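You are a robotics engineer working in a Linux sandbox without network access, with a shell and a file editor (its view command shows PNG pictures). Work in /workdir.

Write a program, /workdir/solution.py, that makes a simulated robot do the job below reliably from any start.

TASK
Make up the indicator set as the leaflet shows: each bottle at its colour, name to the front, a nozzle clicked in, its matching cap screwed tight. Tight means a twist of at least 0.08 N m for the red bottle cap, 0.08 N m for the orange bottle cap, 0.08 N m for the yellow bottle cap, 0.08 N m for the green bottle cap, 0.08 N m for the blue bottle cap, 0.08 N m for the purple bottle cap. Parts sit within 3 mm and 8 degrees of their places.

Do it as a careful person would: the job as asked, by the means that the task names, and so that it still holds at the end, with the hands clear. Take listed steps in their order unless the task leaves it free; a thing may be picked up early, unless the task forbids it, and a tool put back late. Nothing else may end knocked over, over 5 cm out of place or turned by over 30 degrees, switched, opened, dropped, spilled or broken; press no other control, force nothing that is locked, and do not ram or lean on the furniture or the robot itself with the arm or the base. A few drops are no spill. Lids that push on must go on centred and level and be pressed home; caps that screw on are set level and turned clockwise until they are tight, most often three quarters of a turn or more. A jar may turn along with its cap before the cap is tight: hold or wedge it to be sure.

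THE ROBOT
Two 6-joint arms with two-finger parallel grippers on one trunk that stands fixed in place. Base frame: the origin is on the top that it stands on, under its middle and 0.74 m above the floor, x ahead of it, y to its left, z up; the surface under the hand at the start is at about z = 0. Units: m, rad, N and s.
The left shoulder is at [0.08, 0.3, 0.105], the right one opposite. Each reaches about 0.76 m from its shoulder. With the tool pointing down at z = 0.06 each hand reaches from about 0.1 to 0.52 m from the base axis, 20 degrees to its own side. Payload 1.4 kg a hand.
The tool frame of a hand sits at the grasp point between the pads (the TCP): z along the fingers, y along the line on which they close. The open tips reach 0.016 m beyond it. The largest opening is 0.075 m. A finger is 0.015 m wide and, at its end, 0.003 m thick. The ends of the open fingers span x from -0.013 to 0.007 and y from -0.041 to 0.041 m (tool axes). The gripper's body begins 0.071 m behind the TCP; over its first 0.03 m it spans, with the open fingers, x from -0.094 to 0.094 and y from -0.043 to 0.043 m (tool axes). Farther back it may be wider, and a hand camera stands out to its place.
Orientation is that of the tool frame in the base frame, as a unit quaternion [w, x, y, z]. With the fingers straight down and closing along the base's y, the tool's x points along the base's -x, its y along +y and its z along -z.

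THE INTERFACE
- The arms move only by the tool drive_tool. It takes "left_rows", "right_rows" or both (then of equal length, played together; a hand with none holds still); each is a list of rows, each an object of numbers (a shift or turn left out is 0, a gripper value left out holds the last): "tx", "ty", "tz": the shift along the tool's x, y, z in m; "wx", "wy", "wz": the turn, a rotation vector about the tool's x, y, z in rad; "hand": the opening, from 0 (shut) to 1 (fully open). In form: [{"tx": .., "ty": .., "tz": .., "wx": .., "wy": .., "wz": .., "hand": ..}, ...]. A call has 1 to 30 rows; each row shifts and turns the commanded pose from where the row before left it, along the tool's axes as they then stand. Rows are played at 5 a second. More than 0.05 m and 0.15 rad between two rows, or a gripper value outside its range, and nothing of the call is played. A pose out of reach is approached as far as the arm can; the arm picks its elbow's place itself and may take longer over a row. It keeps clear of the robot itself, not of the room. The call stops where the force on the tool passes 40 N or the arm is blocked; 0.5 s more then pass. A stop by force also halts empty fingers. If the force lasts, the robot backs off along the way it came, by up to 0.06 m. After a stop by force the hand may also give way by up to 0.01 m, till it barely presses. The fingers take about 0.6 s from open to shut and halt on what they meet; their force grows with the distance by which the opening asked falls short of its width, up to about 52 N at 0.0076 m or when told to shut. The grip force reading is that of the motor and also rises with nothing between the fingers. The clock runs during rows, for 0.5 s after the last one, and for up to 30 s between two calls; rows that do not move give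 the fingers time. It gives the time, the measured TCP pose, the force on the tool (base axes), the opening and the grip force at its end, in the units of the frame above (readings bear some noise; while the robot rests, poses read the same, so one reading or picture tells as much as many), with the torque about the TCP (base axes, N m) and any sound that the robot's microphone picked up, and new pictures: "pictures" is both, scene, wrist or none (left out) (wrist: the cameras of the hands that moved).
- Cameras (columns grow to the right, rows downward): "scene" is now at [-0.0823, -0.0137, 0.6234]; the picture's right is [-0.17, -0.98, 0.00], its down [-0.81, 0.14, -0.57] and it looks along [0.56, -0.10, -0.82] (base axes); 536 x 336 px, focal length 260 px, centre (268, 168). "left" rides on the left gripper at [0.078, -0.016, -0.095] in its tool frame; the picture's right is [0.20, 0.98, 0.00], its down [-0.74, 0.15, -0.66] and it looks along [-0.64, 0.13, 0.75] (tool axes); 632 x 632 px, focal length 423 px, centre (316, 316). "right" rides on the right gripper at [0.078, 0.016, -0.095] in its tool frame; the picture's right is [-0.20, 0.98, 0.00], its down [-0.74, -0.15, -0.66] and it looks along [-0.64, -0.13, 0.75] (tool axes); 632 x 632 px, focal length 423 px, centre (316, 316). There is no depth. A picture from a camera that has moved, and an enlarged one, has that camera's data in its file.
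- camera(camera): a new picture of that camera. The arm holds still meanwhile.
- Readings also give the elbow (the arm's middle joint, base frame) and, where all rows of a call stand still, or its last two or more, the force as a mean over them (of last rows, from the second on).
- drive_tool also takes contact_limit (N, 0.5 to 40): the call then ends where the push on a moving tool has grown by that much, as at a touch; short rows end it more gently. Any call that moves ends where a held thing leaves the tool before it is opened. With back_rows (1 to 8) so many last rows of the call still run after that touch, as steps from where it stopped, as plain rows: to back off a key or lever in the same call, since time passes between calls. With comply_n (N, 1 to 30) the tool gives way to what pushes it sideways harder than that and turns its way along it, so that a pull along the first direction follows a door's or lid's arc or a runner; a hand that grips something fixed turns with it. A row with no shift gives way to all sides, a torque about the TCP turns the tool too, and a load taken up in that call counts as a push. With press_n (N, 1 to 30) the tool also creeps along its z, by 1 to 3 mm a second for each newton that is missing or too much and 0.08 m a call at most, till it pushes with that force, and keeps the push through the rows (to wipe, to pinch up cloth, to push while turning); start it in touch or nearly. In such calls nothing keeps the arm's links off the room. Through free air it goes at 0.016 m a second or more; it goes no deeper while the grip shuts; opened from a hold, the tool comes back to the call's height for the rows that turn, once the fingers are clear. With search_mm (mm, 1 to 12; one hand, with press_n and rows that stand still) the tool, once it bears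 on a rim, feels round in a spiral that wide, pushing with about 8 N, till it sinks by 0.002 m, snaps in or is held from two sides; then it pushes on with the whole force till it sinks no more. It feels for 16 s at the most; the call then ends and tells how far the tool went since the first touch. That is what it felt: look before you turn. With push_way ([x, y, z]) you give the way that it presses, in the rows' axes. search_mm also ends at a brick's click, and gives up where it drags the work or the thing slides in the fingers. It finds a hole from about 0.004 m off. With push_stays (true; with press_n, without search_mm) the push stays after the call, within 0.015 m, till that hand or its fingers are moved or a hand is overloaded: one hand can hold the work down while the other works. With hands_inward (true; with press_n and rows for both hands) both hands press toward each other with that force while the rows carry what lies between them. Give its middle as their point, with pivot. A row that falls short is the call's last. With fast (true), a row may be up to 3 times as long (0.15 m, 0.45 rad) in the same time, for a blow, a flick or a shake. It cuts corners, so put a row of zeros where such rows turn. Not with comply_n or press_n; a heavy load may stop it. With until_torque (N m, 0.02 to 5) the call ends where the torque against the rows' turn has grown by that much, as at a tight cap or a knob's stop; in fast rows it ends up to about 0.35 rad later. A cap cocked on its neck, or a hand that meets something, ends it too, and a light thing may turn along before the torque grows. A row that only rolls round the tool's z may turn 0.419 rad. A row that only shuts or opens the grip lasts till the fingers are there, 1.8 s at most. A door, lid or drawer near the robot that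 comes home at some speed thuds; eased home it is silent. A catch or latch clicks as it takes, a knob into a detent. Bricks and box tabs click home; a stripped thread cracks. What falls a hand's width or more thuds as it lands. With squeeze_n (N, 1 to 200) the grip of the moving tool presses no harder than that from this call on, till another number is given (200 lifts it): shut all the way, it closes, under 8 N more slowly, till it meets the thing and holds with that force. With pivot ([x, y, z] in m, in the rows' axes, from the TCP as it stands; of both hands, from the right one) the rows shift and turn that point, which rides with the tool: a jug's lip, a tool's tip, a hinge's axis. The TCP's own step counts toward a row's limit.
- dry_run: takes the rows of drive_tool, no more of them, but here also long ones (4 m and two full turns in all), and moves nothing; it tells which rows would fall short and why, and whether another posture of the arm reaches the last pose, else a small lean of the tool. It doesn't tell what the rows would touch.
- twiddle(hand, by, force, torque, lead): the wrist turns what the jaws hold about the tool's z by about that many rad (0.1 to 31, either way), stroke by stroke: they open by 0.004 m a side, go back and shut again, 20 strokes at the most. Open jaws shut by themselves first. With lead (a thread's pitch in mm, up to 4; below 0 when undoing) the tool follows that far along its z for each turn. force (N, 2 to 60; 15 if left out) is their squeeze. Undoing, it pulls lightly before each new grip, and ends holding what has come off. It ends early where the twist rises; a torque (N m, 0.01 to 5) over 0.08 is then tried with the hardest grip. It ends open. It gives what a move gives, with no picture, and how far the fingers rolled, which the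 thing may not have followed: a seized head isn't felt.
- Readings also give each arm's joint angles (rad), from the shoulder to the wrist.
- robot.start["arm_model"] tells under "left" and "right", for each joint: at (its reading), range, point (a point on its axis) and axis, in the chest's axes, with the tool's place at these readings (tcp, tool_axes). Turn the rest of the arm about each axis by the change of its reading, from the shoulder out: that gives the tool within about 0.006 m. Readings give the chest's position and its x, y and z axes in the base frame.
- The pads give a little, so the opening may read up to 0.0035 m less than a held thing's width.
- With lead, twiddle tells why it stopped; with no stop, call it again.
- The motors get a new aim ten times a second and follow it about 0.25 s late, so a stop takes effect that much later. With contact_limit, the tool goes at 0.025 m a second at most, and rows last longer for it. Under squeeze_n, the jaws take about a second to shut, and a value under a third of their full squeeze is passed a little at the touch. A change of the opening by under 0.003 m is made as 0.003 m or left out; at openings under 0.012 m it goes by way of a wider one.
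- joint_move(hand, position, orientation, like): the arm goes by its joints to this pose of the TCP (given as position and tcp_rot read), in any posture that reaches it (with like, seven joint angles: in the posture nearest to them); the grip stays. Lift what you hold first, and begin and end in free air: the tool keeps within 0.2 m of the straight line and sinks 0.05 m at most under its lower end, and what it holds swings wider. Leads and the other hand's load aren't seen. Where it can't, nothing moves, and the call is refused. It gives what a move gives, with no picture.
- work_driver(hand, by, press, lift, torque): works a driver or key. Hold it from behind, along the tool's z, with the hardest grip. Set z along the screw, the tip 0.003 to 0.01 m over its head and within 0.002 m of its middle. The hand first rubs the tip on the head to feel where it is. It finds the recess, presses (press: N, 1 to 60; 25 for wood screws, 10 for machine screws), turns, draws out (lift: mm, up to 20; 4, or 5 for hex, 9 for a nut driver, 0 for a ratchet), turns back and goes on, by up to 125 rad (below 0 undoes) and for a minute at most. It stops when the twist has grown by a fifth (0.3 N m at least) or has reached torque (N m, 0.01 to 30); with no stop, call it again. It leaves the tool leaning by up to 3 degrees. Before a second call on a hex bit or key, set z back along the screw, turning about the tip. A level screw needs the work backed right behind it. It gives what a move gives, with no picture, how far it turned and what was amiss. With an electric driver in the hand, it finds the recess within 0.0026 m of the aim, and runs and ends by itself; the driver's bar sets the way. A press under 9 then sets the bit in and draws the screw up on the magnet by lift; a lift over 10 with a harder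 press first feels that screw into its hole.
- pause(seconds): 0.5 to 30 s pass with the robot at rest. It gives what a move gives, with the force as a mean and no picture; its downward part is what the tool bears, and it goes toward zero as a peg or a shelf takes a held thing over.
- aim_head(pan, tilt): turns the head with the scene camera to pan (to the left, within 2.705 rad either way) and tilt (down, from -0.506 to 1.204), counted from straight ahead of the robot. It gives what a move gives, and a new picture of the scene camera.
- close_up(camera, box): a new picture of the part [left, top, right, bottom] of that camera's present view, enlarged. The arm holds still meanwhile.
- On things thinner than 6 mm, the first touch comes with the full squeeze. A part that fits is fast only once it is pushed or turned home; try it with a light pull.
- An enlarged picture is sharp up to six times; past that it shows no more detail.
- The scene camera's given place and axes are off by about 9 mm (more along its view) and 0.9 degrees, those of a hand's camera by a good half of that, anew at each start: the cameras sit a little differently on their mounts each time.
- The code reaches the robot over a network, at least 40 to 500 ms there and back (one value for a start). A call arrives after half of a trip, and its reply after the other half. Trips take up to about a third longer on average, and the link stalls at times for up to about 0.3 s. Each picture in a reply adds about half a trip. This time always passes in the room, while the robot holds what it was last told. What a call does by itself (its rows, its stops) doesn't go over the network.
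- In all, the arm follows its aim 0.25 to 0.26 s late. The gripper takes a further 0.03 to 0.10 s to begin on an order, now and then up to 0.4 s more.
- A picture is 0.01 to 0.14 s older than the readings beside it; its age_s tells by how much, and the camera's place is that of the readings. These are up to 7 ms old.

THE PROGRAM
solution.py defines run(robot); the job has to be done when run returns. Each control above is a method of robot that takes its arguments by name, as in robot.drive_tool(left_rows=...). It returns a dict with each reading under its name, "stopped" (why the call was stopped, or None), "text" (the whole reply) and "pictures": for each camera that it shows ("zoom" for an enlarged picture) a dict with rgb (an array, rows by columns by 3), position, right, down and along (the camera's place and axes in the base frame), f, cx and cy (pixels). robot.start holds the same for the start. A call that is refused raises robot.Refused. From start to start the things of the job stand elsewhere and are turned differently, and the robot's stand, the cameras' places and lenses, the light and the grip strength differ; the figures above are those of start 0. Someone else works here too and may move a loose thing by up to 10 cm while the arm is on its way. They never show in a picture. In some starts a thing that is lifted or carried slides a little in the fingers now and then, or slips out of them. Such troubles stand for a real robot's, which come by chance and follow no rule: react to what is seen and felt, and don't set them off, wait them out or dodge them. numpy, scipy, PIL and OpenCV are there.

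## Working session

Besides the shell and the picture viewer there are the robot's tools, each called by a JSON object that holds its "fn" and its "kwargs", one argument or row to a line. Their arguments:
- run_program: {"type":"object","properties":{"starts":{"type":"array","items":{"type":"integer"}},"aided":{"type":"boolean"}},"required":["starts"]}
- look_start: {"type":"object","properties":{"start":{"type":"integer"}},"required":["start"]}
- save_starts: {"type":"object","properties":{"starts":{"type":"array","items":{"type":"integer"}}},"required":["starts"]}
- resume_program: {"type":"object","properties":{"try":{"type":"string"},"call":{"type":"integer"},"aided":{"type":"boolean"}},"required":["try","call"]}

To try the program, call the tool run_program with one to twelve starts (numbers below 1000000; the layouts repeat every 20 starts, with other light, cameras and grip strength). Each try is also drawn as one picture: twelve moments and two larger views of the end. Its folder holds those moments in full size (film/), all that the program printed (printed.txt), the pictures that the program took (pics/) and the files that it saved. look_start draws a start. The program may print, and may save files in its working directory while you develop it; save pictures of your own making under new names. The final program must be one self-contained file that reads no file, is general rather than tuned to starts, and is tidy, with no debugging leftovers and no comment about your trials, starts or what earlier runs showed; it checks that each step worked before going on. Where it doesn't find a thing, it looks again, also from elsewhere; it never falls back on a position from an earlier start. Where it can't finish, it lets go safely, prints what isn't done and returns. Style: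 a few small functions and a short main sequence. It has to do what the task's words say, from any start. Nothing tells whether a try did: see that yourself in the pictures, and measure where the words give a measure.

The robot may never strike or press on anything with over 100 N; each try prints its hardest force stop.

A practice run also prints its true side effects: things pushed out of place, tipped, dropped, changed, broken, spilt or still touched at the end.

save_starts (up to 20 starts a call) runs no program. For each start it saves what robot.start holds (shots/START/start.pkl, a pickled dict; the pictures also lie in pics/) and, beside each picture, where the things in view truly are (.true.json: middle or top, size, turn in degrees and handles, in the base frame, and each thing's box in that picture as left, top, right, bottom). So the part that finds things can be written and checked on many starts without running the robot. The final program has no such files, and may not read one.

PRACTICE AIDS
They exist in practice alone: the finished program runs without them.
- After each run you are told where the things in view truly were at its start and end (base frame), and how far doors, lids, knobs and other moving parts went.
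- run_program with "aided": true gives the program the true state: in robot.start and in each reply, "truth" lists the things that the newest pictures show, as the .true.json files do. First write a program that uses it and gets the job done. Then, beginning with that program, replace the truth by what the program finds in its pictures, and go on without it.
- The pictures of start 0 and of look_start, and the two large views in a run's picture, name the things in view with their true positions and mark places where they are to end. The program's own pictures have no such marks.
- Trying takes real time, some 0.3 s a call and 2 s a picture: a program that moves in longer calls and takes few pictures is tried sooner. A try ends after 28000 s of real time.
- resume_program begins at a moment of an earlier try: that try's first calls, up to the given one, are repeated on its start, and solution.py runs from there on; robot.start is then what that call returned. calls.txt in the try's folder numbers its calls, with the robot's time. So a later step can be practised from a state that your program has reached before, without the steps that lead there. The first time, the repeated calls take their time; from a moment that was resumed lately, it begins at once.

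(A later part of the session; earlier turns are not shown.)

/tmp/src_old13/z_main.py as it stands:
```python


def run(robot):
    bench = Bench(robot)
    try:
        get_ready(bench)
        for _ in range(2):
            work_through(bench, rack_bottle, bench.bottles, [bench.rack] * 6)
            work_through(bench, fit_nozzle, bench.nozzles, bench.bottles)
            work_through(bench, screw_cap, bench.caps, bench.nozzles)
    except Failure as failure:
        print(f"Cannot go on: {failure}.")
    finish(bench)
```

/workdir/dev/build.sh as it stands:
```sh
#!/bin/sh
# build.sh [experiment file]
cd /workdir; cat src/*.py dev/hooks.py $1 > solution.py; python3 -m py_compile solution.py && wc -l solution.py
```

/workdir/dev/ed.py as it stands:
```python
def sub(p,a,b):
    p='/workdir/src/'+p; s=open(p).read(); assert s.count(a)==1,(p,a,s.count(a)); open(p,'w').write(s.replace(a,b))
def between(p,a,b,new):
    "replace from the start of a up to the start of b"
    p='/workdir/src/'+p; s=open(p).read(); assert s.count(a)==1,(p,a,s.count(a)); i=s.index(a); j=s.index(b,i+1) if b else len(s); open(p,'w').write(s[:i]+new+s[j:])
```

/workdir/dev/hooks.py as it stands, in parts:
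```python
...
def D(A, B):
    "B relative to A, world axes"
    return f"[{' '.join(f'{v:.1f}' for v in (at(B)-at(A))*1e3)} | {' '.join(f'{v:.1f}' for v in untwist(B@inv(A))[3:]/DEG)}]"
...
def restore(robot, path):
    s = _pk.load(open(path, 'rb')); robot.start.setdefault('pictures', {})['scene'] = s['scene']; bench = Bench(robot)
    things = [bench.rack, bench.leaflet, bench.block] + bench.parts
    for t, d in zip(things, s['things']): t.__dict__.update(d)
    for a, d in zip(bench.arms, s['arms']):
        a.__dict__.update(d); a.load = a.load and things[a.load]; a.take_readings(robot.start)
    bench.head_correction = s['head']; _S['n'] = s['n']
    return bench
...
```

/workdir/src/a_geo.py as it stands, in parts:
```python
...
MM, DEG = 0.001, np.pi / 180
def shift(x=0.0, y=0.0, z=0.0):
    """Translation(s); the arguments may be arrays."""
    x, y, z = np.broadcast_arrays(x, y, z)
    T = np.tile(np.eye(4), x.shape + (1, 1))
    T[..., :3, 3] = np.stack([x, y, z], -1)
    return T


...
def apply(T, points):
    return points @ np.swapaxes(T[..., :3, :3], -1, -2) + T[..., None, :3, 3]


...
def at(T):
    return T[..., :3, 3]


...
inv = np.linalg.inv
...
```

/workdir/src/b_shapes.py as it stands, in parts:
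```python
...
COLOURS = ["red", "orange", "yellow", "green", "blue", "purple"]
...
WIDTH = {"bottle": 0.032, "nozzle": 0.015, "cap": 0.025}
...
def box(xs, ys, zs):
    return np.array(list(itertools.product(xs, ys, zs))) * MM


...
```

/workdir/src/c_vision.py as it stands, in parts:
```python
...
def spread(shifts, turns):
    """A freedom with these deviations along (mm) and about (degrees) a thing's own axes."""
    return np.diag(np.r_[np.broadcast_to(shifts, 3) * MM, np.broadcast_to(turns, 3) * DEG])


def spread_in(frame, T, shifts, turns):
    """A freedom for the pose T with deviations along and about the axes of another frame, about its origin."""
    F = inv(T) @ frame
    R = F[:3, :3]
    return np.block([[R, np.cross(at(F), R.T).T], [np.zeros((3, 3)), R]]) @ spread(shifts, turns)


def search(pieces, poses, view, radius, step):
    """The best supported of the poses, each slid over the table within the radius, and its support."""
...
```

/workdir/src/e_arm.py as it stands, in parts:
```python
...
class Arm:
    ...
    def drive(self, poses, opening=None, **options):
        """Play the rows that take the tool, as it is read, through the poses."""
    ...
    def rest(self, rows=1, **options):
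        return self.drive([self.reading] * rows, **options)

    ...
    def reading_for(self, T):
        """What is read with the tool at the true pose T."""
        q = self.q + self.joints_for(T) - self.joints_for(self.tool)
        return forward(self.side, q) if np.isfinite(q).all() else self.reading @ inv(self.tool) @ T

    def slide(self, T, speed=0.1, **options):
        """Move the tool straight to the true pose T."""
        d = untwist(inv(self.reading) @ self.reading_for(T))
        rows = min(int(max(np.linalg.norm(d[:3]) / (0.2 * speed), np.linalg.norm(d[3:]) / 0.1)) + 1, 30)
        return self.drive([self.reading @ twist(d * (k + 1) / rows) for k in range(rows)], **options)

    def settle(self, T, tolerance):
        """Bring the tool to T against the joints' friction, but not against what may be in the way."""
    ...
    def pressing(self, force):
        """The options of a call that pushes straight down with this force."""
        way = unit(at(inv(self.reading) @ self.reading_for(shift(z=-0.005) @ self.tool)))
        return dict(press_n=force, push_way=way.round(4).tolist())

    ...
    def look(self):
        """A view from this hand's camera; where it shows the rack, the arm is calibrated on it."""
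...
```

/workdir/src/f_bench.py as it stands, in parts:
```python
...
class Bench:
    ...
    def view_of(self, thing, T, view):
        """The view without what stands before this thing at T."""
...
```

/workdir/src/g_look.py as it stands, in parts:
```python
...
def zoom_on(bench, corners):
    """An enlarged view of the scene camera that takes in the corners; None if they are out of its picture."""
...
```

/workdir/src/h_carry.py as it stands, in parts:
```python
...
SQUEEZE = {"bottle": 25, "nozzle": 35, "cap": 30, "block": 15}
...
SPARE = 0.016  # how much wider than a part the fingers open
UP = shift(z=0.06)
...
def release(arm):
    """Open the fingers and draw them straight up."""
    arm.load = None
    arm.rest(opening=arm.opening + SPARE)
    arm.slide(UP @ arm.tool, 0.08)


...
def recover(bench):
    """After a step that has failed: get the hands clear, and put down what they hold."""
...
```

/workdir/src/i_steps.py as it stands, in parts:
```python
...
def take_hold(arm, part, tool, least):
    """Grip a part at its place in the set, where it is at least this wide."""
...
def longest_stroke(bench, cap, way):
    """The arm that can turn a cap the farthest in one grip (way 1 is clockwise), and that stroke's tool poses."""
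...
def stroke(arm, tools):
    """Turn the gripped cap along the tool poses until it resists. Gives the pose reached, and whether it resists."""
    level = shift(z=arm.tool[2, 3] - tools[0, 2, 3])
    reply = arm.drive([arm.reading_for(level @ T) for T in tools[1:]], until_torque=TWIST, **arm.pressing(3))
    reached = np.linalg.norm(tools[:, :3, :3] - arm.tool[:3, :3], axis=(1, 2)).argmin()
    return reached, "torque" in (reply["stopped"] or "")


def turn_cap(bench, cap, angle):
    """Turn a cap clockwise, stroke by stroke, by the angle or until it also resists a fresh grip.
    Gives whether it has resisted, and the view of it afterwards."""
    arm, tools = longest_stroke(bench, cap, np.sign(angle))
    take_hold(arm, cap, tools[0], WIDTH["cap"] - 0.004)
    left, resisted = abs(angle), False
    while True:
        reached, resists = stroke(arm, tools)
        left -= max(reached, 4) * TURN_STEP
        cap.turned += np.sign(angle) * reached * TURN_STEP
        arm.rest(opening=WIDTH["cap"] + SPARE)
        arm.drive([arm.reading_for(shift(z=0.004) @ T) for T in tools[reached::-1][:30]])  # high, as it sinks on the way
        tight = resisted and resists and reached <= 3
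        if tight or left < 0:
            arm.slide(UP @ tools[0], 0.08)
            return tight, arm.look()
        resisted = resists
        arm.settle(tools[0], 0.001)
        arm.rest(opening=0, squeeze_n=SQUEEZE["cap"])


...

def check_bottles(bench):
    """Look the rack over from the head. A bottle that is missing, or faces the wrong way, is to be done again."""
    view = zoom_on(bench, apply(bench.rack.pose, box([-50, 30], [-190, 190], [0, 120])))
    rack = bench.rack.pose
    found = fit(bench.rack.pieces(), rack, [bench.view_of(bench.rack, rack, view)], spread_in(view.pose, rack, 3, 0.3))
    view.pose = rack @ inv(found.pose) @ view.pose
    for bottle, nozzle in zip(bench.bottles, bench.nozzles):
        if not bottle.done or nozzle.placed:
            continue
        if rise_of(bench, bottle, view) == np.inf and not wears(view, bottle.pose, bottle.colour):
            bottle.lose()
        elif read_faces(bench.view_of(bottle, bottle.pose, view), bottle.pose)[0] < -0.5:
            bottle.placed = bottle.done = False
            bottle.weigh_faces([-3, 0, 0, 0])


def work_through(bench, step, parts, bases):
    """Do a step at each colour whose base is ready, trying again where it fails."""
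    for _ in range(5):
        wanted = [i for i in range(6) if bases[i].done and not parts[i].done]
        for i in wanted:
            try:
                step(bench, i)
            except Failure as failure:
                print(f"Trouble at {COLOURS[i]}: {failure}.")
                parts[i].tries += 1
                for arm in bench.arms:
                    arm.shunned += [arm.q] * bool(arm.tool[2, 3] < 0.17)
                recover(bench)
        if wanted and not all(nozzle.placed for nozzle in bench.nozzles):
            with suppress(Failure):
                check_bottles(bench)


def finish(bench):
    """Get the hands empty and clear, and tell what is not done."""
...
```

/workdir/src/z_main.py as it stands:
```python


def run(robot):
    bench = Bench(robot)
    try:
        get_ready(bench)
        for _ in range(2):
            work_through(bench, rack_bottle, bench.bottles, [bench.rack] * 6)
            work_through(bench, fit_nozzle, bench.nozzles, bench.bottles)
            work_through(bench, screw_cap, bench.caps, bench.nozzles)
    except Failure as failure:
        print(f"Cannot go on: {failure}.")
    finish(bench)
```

```bash
cd /workdir; grep -n -A4 "^def apart\|^def spread\|^def shift" src/*.py | head -50; cat > /tmp/e2.py <<'EOF'
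exec(open('/workdir/dev/ed.py').read())
sub('i_steps.py', '''        arm.drive([arm.reading_for(shift(z=0.004) @ T) for T in tools[reached::-1][:30]])  # high, as it sinks on the way
''', '''        arm.drive([arm.reading_for(T) for T in shift(z=0.006) @ tools[reached::-1][:30]])  # clear of the next caps
''')
between('i_steps.py', 'def check_bottles', '    for bottle, nozzle in zip', '''def view_of_rack(bench):
    """An enlarged view from the head, lined up on the rack."""
    view = zoom_on(bench, apply(bench.rack.pose, box([-50, 30], [-190, 190], [0, 120])))
    rack = bench.rack.pose
    found = fit(bench.rack.pieces(), rack, [bench.view_of(bench.rack, rack, view)], spread_in(view.pose, rack, 3, 0.3))
    view.pose = rack @ inv(found.pose) @ view.pose
    return view


def check_bottles(bench):
    """Look the open bottles over. One that is missing, or faces the wrong way, is to be done again."""
    view = view_of_rack(bench)
''')
sub('i_steps.py', '''def work_through(''', '''def leaning_caps(bench):
    """The caps that are tight but not right over their sockets, each with its shift from there."""
    view, shifts = view_of_rack(bench), {}
    for cap in filter(lambda cap: cap.done, bench.caps):
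        clear, pieces = bench.view_of(cap, cap.pose, view), cap.pieces()
        T, _ = search(pieces, [cap.pose], clear, 0.012, 2 * MM)
        shifts[cap] = at(fit(pieces, T, [clear], spread([3, 3, 0], [0, 0, 0]), 3 * MM).pose) - at(cap.pose)
    return {cap: shift(*way) for cap, way in shifts.items() if np.linalg.norm(way) > 0.004}


def straighten(bench, cap, off):
    """Bring a bottle that has jammed aslant upright: centre its cap from two sides, and press it down."""
    arm, tools = longest_stroke(bench, cap, 1)
    for tool, aside in ((tools[0], off), (tools[:13][-1], np.eye(4))):
        take_hold(arm, cap, aside @ tool, WIDTH["cap"] - 0.004)
        arm.settle(tool, 0.001)
        arm.rest(3, **arm.pressing(5))
        release(arm)


def check_set(bench):
    """See that every capped bottle still stands upright, and straighten any that does not."""
    for _ in range(3):
        leaning = leaning_caps(bench)
        if not leaning:
            return
        for cap, off in leaning.items():
            print(f"The {cap.colour} bottle leans.")
            try:
                straighten(bench, cap, off)
            except Failure:
                recover(bench)
    for cap in leaning_caps(bench):
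        bench.bottles[COLOURS.index(cap.colour)].done = False


def work_through(''')
sub('z_main.py', '''    except Failure as failure:''', '''        check_set(bench)
    except Failure as failure:''')
EOF
python3 /tmp/e2.py; cat > /tmp/x_4.py <<'EOF'
def at746(robot):
    bench = restore(robot, '/workdir/runs/049_start145/snap_screw_cap1.pkl')
    arm = bench.arms[0]; cap = bench.caps[1]
    arm.correction = shift(*np.array([0.279, 0.0765, 0.0935]) - at(arm.tool)) @ arm.correction
    return bench, arm, cap
def experiment(robot):
    bench, arm, cap = at746(robot)
    a, tools = longest_stroke(bench, cap, 1)
    resisted = False
    while True:
        reached, resists = stroke(arm, tools)
        arm.rest(opening=WIDTH["cap"] + SPARE)
        print('open', D(tools[reached], arm.tool), arm.opening)
        arm.drive([arm.reading_for(shift(0, -0.002, LIFT) @ T) for T in tools[reached::-1][:30]])
        print(reached, resists, D(tools[0], arm.tool))
        tight = resisted and resists and reached <= 3
        if tight:
            arm.slide(UP @ tools[0], 0.08)
            break
        resisted = resists
        arm.settle(tools[0], 0.001)
        arm.rest(opening=0, squeeze_n=SQUEEZE["cap"])
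    arm.look()
    global fit
    f0 = fit
    def fit(pieces, T, *a, **k):
        r = f0(pieces, T, *a, **k)
        if len(pieces) == 1: print(pieces[0].feature, min((D(c.pose, r.pose) for c in bench.caps if c.colour in pieces[0].feature), default=''), round(r.score, 2), round(r.shown, 2))
        return r
    check_set(bench)
    finish(bench)
LIFT = -0.003
EOF
dev/build.sh /tmp/x_4.py
```

```text
src/a_geo.py:23:def shift(x=0.0, y=0.0, z=0.0):
src/a_geo.py-24-    """Translation(s); the arguments may be arrays."""
src/a_geo.py-25-    x, y, z = np.broadcast_arrays(x, y, z)
src/a_geo.py-26-    T = np.tile(np.eye(4), x.shape + (1, 1))
src/a_geo.py-27-    T[..., :3, 3] = np.stack([x, y, z], -1)
--
src/a_geo.py:67:def apart(A, B):
src/a_geo.py-68-    return np.linalg.norm(at(A) - at(B), axis=-1)
src/a_geo.py-69-
src/a_geo.py-70-
src/a_geo.py-71-def lean(T):
--
src/c_vision.py:200:def spread(shifts, turns):
src/c_vision.py-201-    """A freedom with these deviations along (mm) and about (degrees) a thing's own axes."""
src/c_vision.py-202-    return np.diag(np.r_[np.broadcast_to(shifts, 3) * MM, np.broadcast_to(turns, 3) * DEG])
src/c_vision.py-203-
src/c_vision.py-204-
src/c_vision.py:205:def spread_in(frame, T, shifts, turns):
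src/c_vision.py-206-    """A freedom for the pose T with deviations along and about the axes of another frame, about its origin."""
src/c_vision.py-207-    F = inv(T) @ frame
src/c_vision.py-208-    R = F[:3, :3]
src/c_vision.py-209-    return np.block([[R, np.cross(at(F), R.T).T], [np.zeros((3, 3)), R]]) @ spread(shifts, turns)
2057 solution.py
```

{"fn": "resume_program", "kwargs": {
  "try": "049_start145",
  "call": 746
}}

```text
start 145: the program ran to its end; ended at 1530 s after 42 calls; force stops 0; side effects: none; picture: runs/054_start145/film.png
truly, at the start (base frame, m): red dropper bottle middle [0.453, 0.331, 0.038], turned -72.0 degrees; orange dropper bottle middle [0.194, 0.173, 0.038], turned -63.0 degrees; yellow dropper bottle middle [0.303, 0.449, 0.038], turned -76.0 degrees; green dropper bottle middle [0.216, 0.347, 0.038], turned -49.0 degrees; blue dropper bottle middle [0.376, 0.157, 0.038], turned -85.0 degrees; purple dropper bottle middle [0.418, 0.236, 0.038], turned -66.0 degrees; red bottle cap middle [0.27, -0.391, 0.02], turned -61.0 degrees; orange bottle cap middle [0.496, -0.278, 0.013], turned -120.0 degrees; yellow bottle cap middle [0.205, -0.29, 0.02], turned -110.0 degrees; green bottle cap middle [0.4, -0.37, 0.02], turned -82.0 degrees; blue bottle cap middle [0.252, -0.332, 0.02], turned -69.0 degrees; dropper nozzle middle [0.41, -0.168, 0.007], turned -123.0 degrees; purple bottle cap middle [0.353, -0.251, 0.013], turned 97.0 degrees; nozzle block middle [0.417, -0.017, 0.008], turned -89.0 degrees; leaflet middle [0.584, 0.053, 0.133], turned -99.0 degrees; blue test lead middle [0.25, -0.684, 0.003]
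truly, at the end (base frame, m): red dropper bottle middle [0.28, 0.133, 0.043], turned -88.0 degrees; orange dropper bottle middle [0.28, 0.075, 0.043], turned -89.0 degrees; yellow dropper bottle middle [0.28, 0.017, 0.043], turned -90.0 degrees; green dropper bottle middle [0.28, -0.041, 0.043], turned -88.0 degrees; blue dropper bottle middle [0.28, -0.099, 0.043], turned -91.0 degrees; purple dropper bottle middle [0.28, -0.157, 0.043], turned -90.0 degrees; red bottle cap middle [0.28, 0.133, 0.089], turned 109.0 degrees; orange bottle cap middle [0.28, 0.075, 0.089], turned 93.0 degrees; yellow bottle cap middle [0.28, 0.017, 0.089], turned -110.0 degrees; green bottle cap middle [0.28, -0.041, 0.089], turned -63.0 degrees; blue bottle cap middle [0.28, -0.099, 0.089], turned -53.0 degrees; purple bottle cap middle [0.28, -0.157, 0.089], turned 150.0 degrees; nozzle block middle [0.416, 0.017, 0.008], turned -90.0 degrees; leaflet middle [0.584, 0.053, 0.133], turned -99.0 degrees; blue test lead middle [0.25, -0.684, 0.003]; blue banana plug middle [0.107, -0.662, 0.007], turned -90.0 degrees
open [0.3 1.1 -1.4 | 0.3 -0.3 0.8] 0.041
30 False [-0.2 -4.9 -9.3 | -0.1 0.4 -8.7]
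open [0.3 1.3 0.3 | -0.6 0.1 -1.4] 0.0405
7 True [-0.5 -3.3 -3.9 | 0.3 -0.2 -1.2]
open [-0.6 0.5 0.1 | -0.1 0.2 -1.6] 0.041
0 True [1.1 -0.4 -2.9 | -0.1 -0.1 0.1]
vivid red [-0.0 0.1 0.0 | 0.0 0.0 -0.0] 1.0 1.0
vivid orange [0.3 0.4 0.0 | 0.0 -0.0 0.0] 0.98 1.0
vivid yellow [13.3 -1.8 0.0 | 0.0 0.0 0.0] 0.78 1.0
vivid green [0.1 0.1 0.0 | 0.0 0.0 -0.0] 0.96 1.0
vivid blue [-0.3 -0.2 0.0 | -0.0 0.0 -0.0] 1.0 1.0
vivid purple [0.2 0.2 0.0 | 0.0 0.0 0.0] 1.0 1.0
The yellow bottle leans.
vivid red [-0.1 0.1 0.0 | 0.0 0.0 -0.0] 1.0 1.0
vivid orange [0.2 0.4 0.0 | 0.0 -0.0 0.0] 0.98 1.0
vivid yellow [-0.2 0.3 0.0 | 0.0 0.0 0.0] 1.0 1.0
vivid green [0.1 0.1 0.0 | 0.0 0.0 -0.0] 0.96 1.0
vivid blue [-0.3 -0.2 0.0 | -0.0 0.0 -0.0] 1.0 1.0
vivid purple [0.3 0.2 0.0 | 0.0 0.0 0.0] 1.0 1.0
The indicator set is made up.
calls 804 clock 1529.6 real 61 cpu 4
```

```bash
cd /workdir; cat > /tmp/e3.py <<'EOF'
exec(open('/workdir/dev/ed.py').read())
sub('i_steps.py', '''    return {cap: shift(*way) for cap, way in shifts.items() if np.linalg.norm(way) > 0.004}
''', '''    # A lean also lifts a cap, which from the head looks like more of a shift.
    return {cap: shift(*0.7 * way) for cap, way in shifts.items() if np.linalg.norm(way) > 0.003}
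''')
EOF
python3 /tmp/e3.py; sed -i 's/^LIFT = .*/LIFT = 0.006/; s/shift(0, -0.002, LIFT)/shift(0, 0, LIFT)/' /tmp/x_4.py; dev/build.sh /tmp/x_4.py
```

```text
2058 solution.py
```

{"fn": "resume_program", "kwargs": {
  "try": "049_start145",
  "call": 746
}}

```text
start 145: the program ran to its end; ended at 1496 s after 21 calls; force stops 0; side effects: none; picture: runs/055_start145/film.png
truly, at the start (base frame, m): red dropper bottle middle [0.453, 0.331, 0.038], turned -72.0 degrees; orange dropper bottle middle [0.194, 0.173, 0.038], turned -63.0 degrees; yellow dropper bottle middle [0.303, 0.449, 0.038], turned -76.0 degrees; green dropper bottle middle [0.216, 0.347, 0.038], turned -49.0 degrees; blue dropper bottle middle [0.376, 0.157, 0.038], turned -85.0 degrees; purple dropper bottle middle [0.418, 0.236, 0.038], turned -66.0 degrees; red bottle cap middle [0.27, -0.391, 0.02], turned -61.0 degrees; orange bottle cap middle [0.496, -0.278, 0.013], turned -120.0 degrees; yellow bottle cap middle [0.205, -0.29, 0.02], turned -110.0 degrees; green bottle cap middle [0.4, -0.37, 0.02], turned -82.0 degrees; blue bottle cap middle [0.252, -0.332, 0.02], turned -69.0 degrees; dropper nozzle middle [0.41, -0.168, 0.007], turned -123.0 degrees; purple bottle cap middle [0.353, -0.251, 0.013], turned 97.0 degrees; nozzle block middle [0.417, -0.017, 0.008], turned -89.0 degrees; leaflet middle [0.584, 0.053, 0.133], turned -99.0 degrees; blue test lead middle [0.25, -0.684, 0.003]
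truly, at the end (base frame, m): red dropper bottle middle [0.28, 0.133, 0.043], turned -88.0 degrees; orange dropper bottle middle [0.28, 0.075, 0.043], turned -88.0 degrees; yellow dropper bottle middle [0.28, 0.017, 0.043], turned -90.0 degrees; green dropper bottle middle [0.28, -0.041, 0.043], turned -88.0 degrees; blue dropper bottle middle [0.28, -0.099, 0.043], turned -91.0 degrees; purple dropper bottle middle [0.28, -0.157, 0.043], turned -90.0 degrees; red bottle cap middle [0.28, 0.133, 0.089], turned 109.0 degrees; orange bottle cap middle [0.28, 0.075, 0.089], turned 94.0 degrees; yellow bottle cap middle [0.28, 0.017, 0.089], turned -110.0 degrees; green bottle cap middle [0.28, -0.041, 0.089], turned -63.0 degrees; blue bottle cap middle [0.28, -0.099, 0.089], turned -53.0 degrees; purple bottle cap middle [0.28, -0.157, 0.089], turned 150.0 degrees; nozzle block middle [0.416, 0.017, 0.008], turned -90.0 degrees; leaflet middle [0.584, 0.053, 0.133], turned -99.0 degrees; blue test lead middle [0.25, -0.684, 0.003]; blue banana plug middle [0.107, -0.662, 0.007], turned -90.0 degrees
open [0.1 1.0 -1.5 | 0.3 -0.2 0.5] 0.041
30 False [-0.8 -3.6 -0.4 | -0.1 0.3 -8.5]
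open [-0.0 0.9 -1.1 | -0.7 -0.0 0.3] 0.0408
7 True [-1.0 -0.7 6.1 | -0.1 -0.0 -0.7]
open [-0.0 0.0 -1.0 | -0.1 0.5 -2.1] 0.041
0 True [0.3 1.8 3.5 | 0.0 -0.1 0.2]
vivid red [-0.0 0.1 0.0 | 0.0 0.0 -0.0] 1.0 1.0
vivid orange [0.1 0.2 0.0 | 0.0 -0.0 0.0] 1.0 1.0
vivid yellow [0.4 0.0 0.0 | 0.0 0.0 0.0] 1.0 1.0
vivid green [0.1 0.1 0.0 | 0.0 0.0 -0.0] 0.96 1.0
vivid blue [-0.3 -0.2 0.0 | -0.0 0.0 -0.0] 1.0 1.0
vivid purple [0.2 0.2 0.0 | 0.0 0.0 0.0] 0.98 1.0
The indicator set is made up.
calls 783 clock 1496.2 real 54 cpu 3
```

```bash
cd /workdir; cat src/*.py > solution.py; python3 -m py_compile solution.py; awk 'length>120' solution.py; python3 -m pyflakes solution.py 2>/dev/null; grep -n "print(\|open(\|pickle\|truth" solution.py; wc -l solution.py; sed -n 1,24p solution.py; grep -n "#" solution.py | grep -v -- "-----" | cut -c1-170
```

```text
1874:            print(f"The {cap.colour} bottle leans.")
1891:                print(f"Trouble at {COLOURS[i]}: {failure}.")
1910:    print("Not done: " + ", ".join(undone) + "." if undone else "The indicator set is made up.")
1923:        print(f"Cannot go on: {failure}.")
1924 solution.py
"""Make up the indicator set: bottles into the rack, nozzles into the bottles, caps screwed on.

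Poses are 4x4 matrices in the base frame. A part's frame has its origin under its middle and z along
its axis; a bottle's name faces its -x. The parts' outlines are fitted to the camera pictures, the arms
are calibrated on the rack, and every grip and every fitting is checked before the next step.
"""
import copy
import itertools
from contextlib import suppress
from dataclasses import dataclass, field

import cv2
import numpy as np
from scipy.optimize import least_squares, linear_sum_assignment
from scipy.spatial.transform import Rotation

# ---------------------------------------------------------------- geometry

X, Y, Z = np.eye(3)
MM, DEG = 0.001, np.pi / 180


def shift(x=0.0, y=0.0, z=0.0):
    """Translation(s); the arguments may be arrays."""
133:        "purple": (277, 22), "amber": (13, 20), "wood": (30, 8)}  # hue and its spread, degrees
139:SEAT = {"bottle": 0, "nozzle": BOTTLE_TOP - STEM, "cap": 0.064}  # a part's height in the set, over the socket's floor
140:RESTING = {"bottle": 0, "nozzle": 0.005, "cap": 0.007}  # how much higher it sits while it is loose
149:    normal: np.ndarray = None  # a flat piece shows only from this side
151:    rim: str = None  # the feature to go by where the piece's edge is that of the whole thing
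268:        if name == "vivid orange":  # of the hue of the glass, which is duller
283:    points: np.ndarray  # in the thing's frame
284:    normals: np.ndarray  # outward, in the picture
366:    score: float  # the share of the visible outline that lies on an edge
367:    shown: float  # the share of the outline that is visible
465:# Upright prisms as x range, y range, z range and corner radius in mm. The tops that the fingers work on
466:# lie a little low. The rack is screwed to the middle of its bench, so it also carries the bench's bounds.
540:# What the readings miss: each joint's zero, the foot's pose, the joints' give per m of lever, the wrist's play.
575:        self.load, self.hold = None, None  # the part in the fingers, and its pose in the tool frame
577:        self.shunned = []  # postures in which a step has failed
644:            self.bench.call("pause", seconds=0.6)  # time for empty fingers to close
706:        if reach.min() < min(0.1, reach[0], reach[-1]) - 0.01:  # over the arm's foot, the tool's pose fixes no yaw
791:    pose: np.ndarray = None  # None while its place is not known
793:    sharpness: float = 0.0  # pixels per m in the picture that gave the pose
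794:    placed: bool = False  # at its place in the set
795:    done: bool = False  # and there for good: clicked in or screwed tight
797:    turned: float = 0.0  # how far a cap has been screwed on
798:    searches: int = 0  # how often it has been looked for everywhere in vain
799:    faces: np.ndarray = field(default_factory=lambda: np.zeros(4))  # the evidence for a bottle's name on each
911:        self.block_shift = np.zeros(3)  # how far the robot has slid the block
912:        self.clicks = []  # where the tool was whenever a click was heard
1010:        if thing.kind == "bottle" and standing(T) and 0.45 < found.score < 0.75:  # it may be turned otherwise
1040:        if thing is self.block:  # its long edges would leave a search free to slide it
1045:        if thing.kind == "nozzle" and 0.35 < found.score < 0.6:  # in the hand's shadow it is partly the darker
1078:                    continue  # the rack is white, too
1101:        def merit(found):  # what lies low is the likelier
1275:# The point of the pads (tool frame) that meets a part, and the part's height there.
1279:SLIDE = {"bottle": 30, "nozzle": 12, "cap": 12}  # how far (mm) a part can slide down and still be held
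1280:SPARE = 0.016  # how much wider than a part the fingers open
1304:    if is_sunk(poses[0]):  # a slanted wrist gives way under a push; a camera on the rack's near side sees the most
1320:    if laid:  # with the same face up
1342:    tool: np.ndarray  # where to grip
1343:    spot: np.ndarray = None  # where to put the part down for another grip, if it cannot go straight to its goal
1407:    if part.kind == "nozzle" and not standing(part.pose):  # the fingertips have to get well under its middle
1470:    if part.kind == "bottle" and abs(part.pose[2, :2]).min() > 0.5:  # on an edge; let go askew, it tips onto a face
1554:        if part.kind != "nozzle" or lean(hold) > 145 * DEG:  # held askew, its outline tells too little
1653:# How far above its final place a part meets the rim that it has to enter, and below what height it is surely in.
1656:ROUND_NOZZLE = 0.016  # a cap this low may be on its thread already, and would take the bottle along if it were lifted
1658:TWIST, TURN_STEP = 0.2, 7.5 * DEG  # N m on a cap, well over what makes it tight; its turn from row to row
1676:    short = 0.6 * MM * (part.kind == "nozzle")  # as it is pushed, it moves a little along the tool's x
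1800:        arm.drive([arm.reading_for(T) for T in shift(z=0.006) @ tools[reached::-1][:30]])  # clear of the next caps
1817:    if not cap.done and cap.tries % 2:  # it is cocked: undo it, to set it on afresh
1853:    # A lean also lifts a cap, which from the head looks like more of a shift.
```

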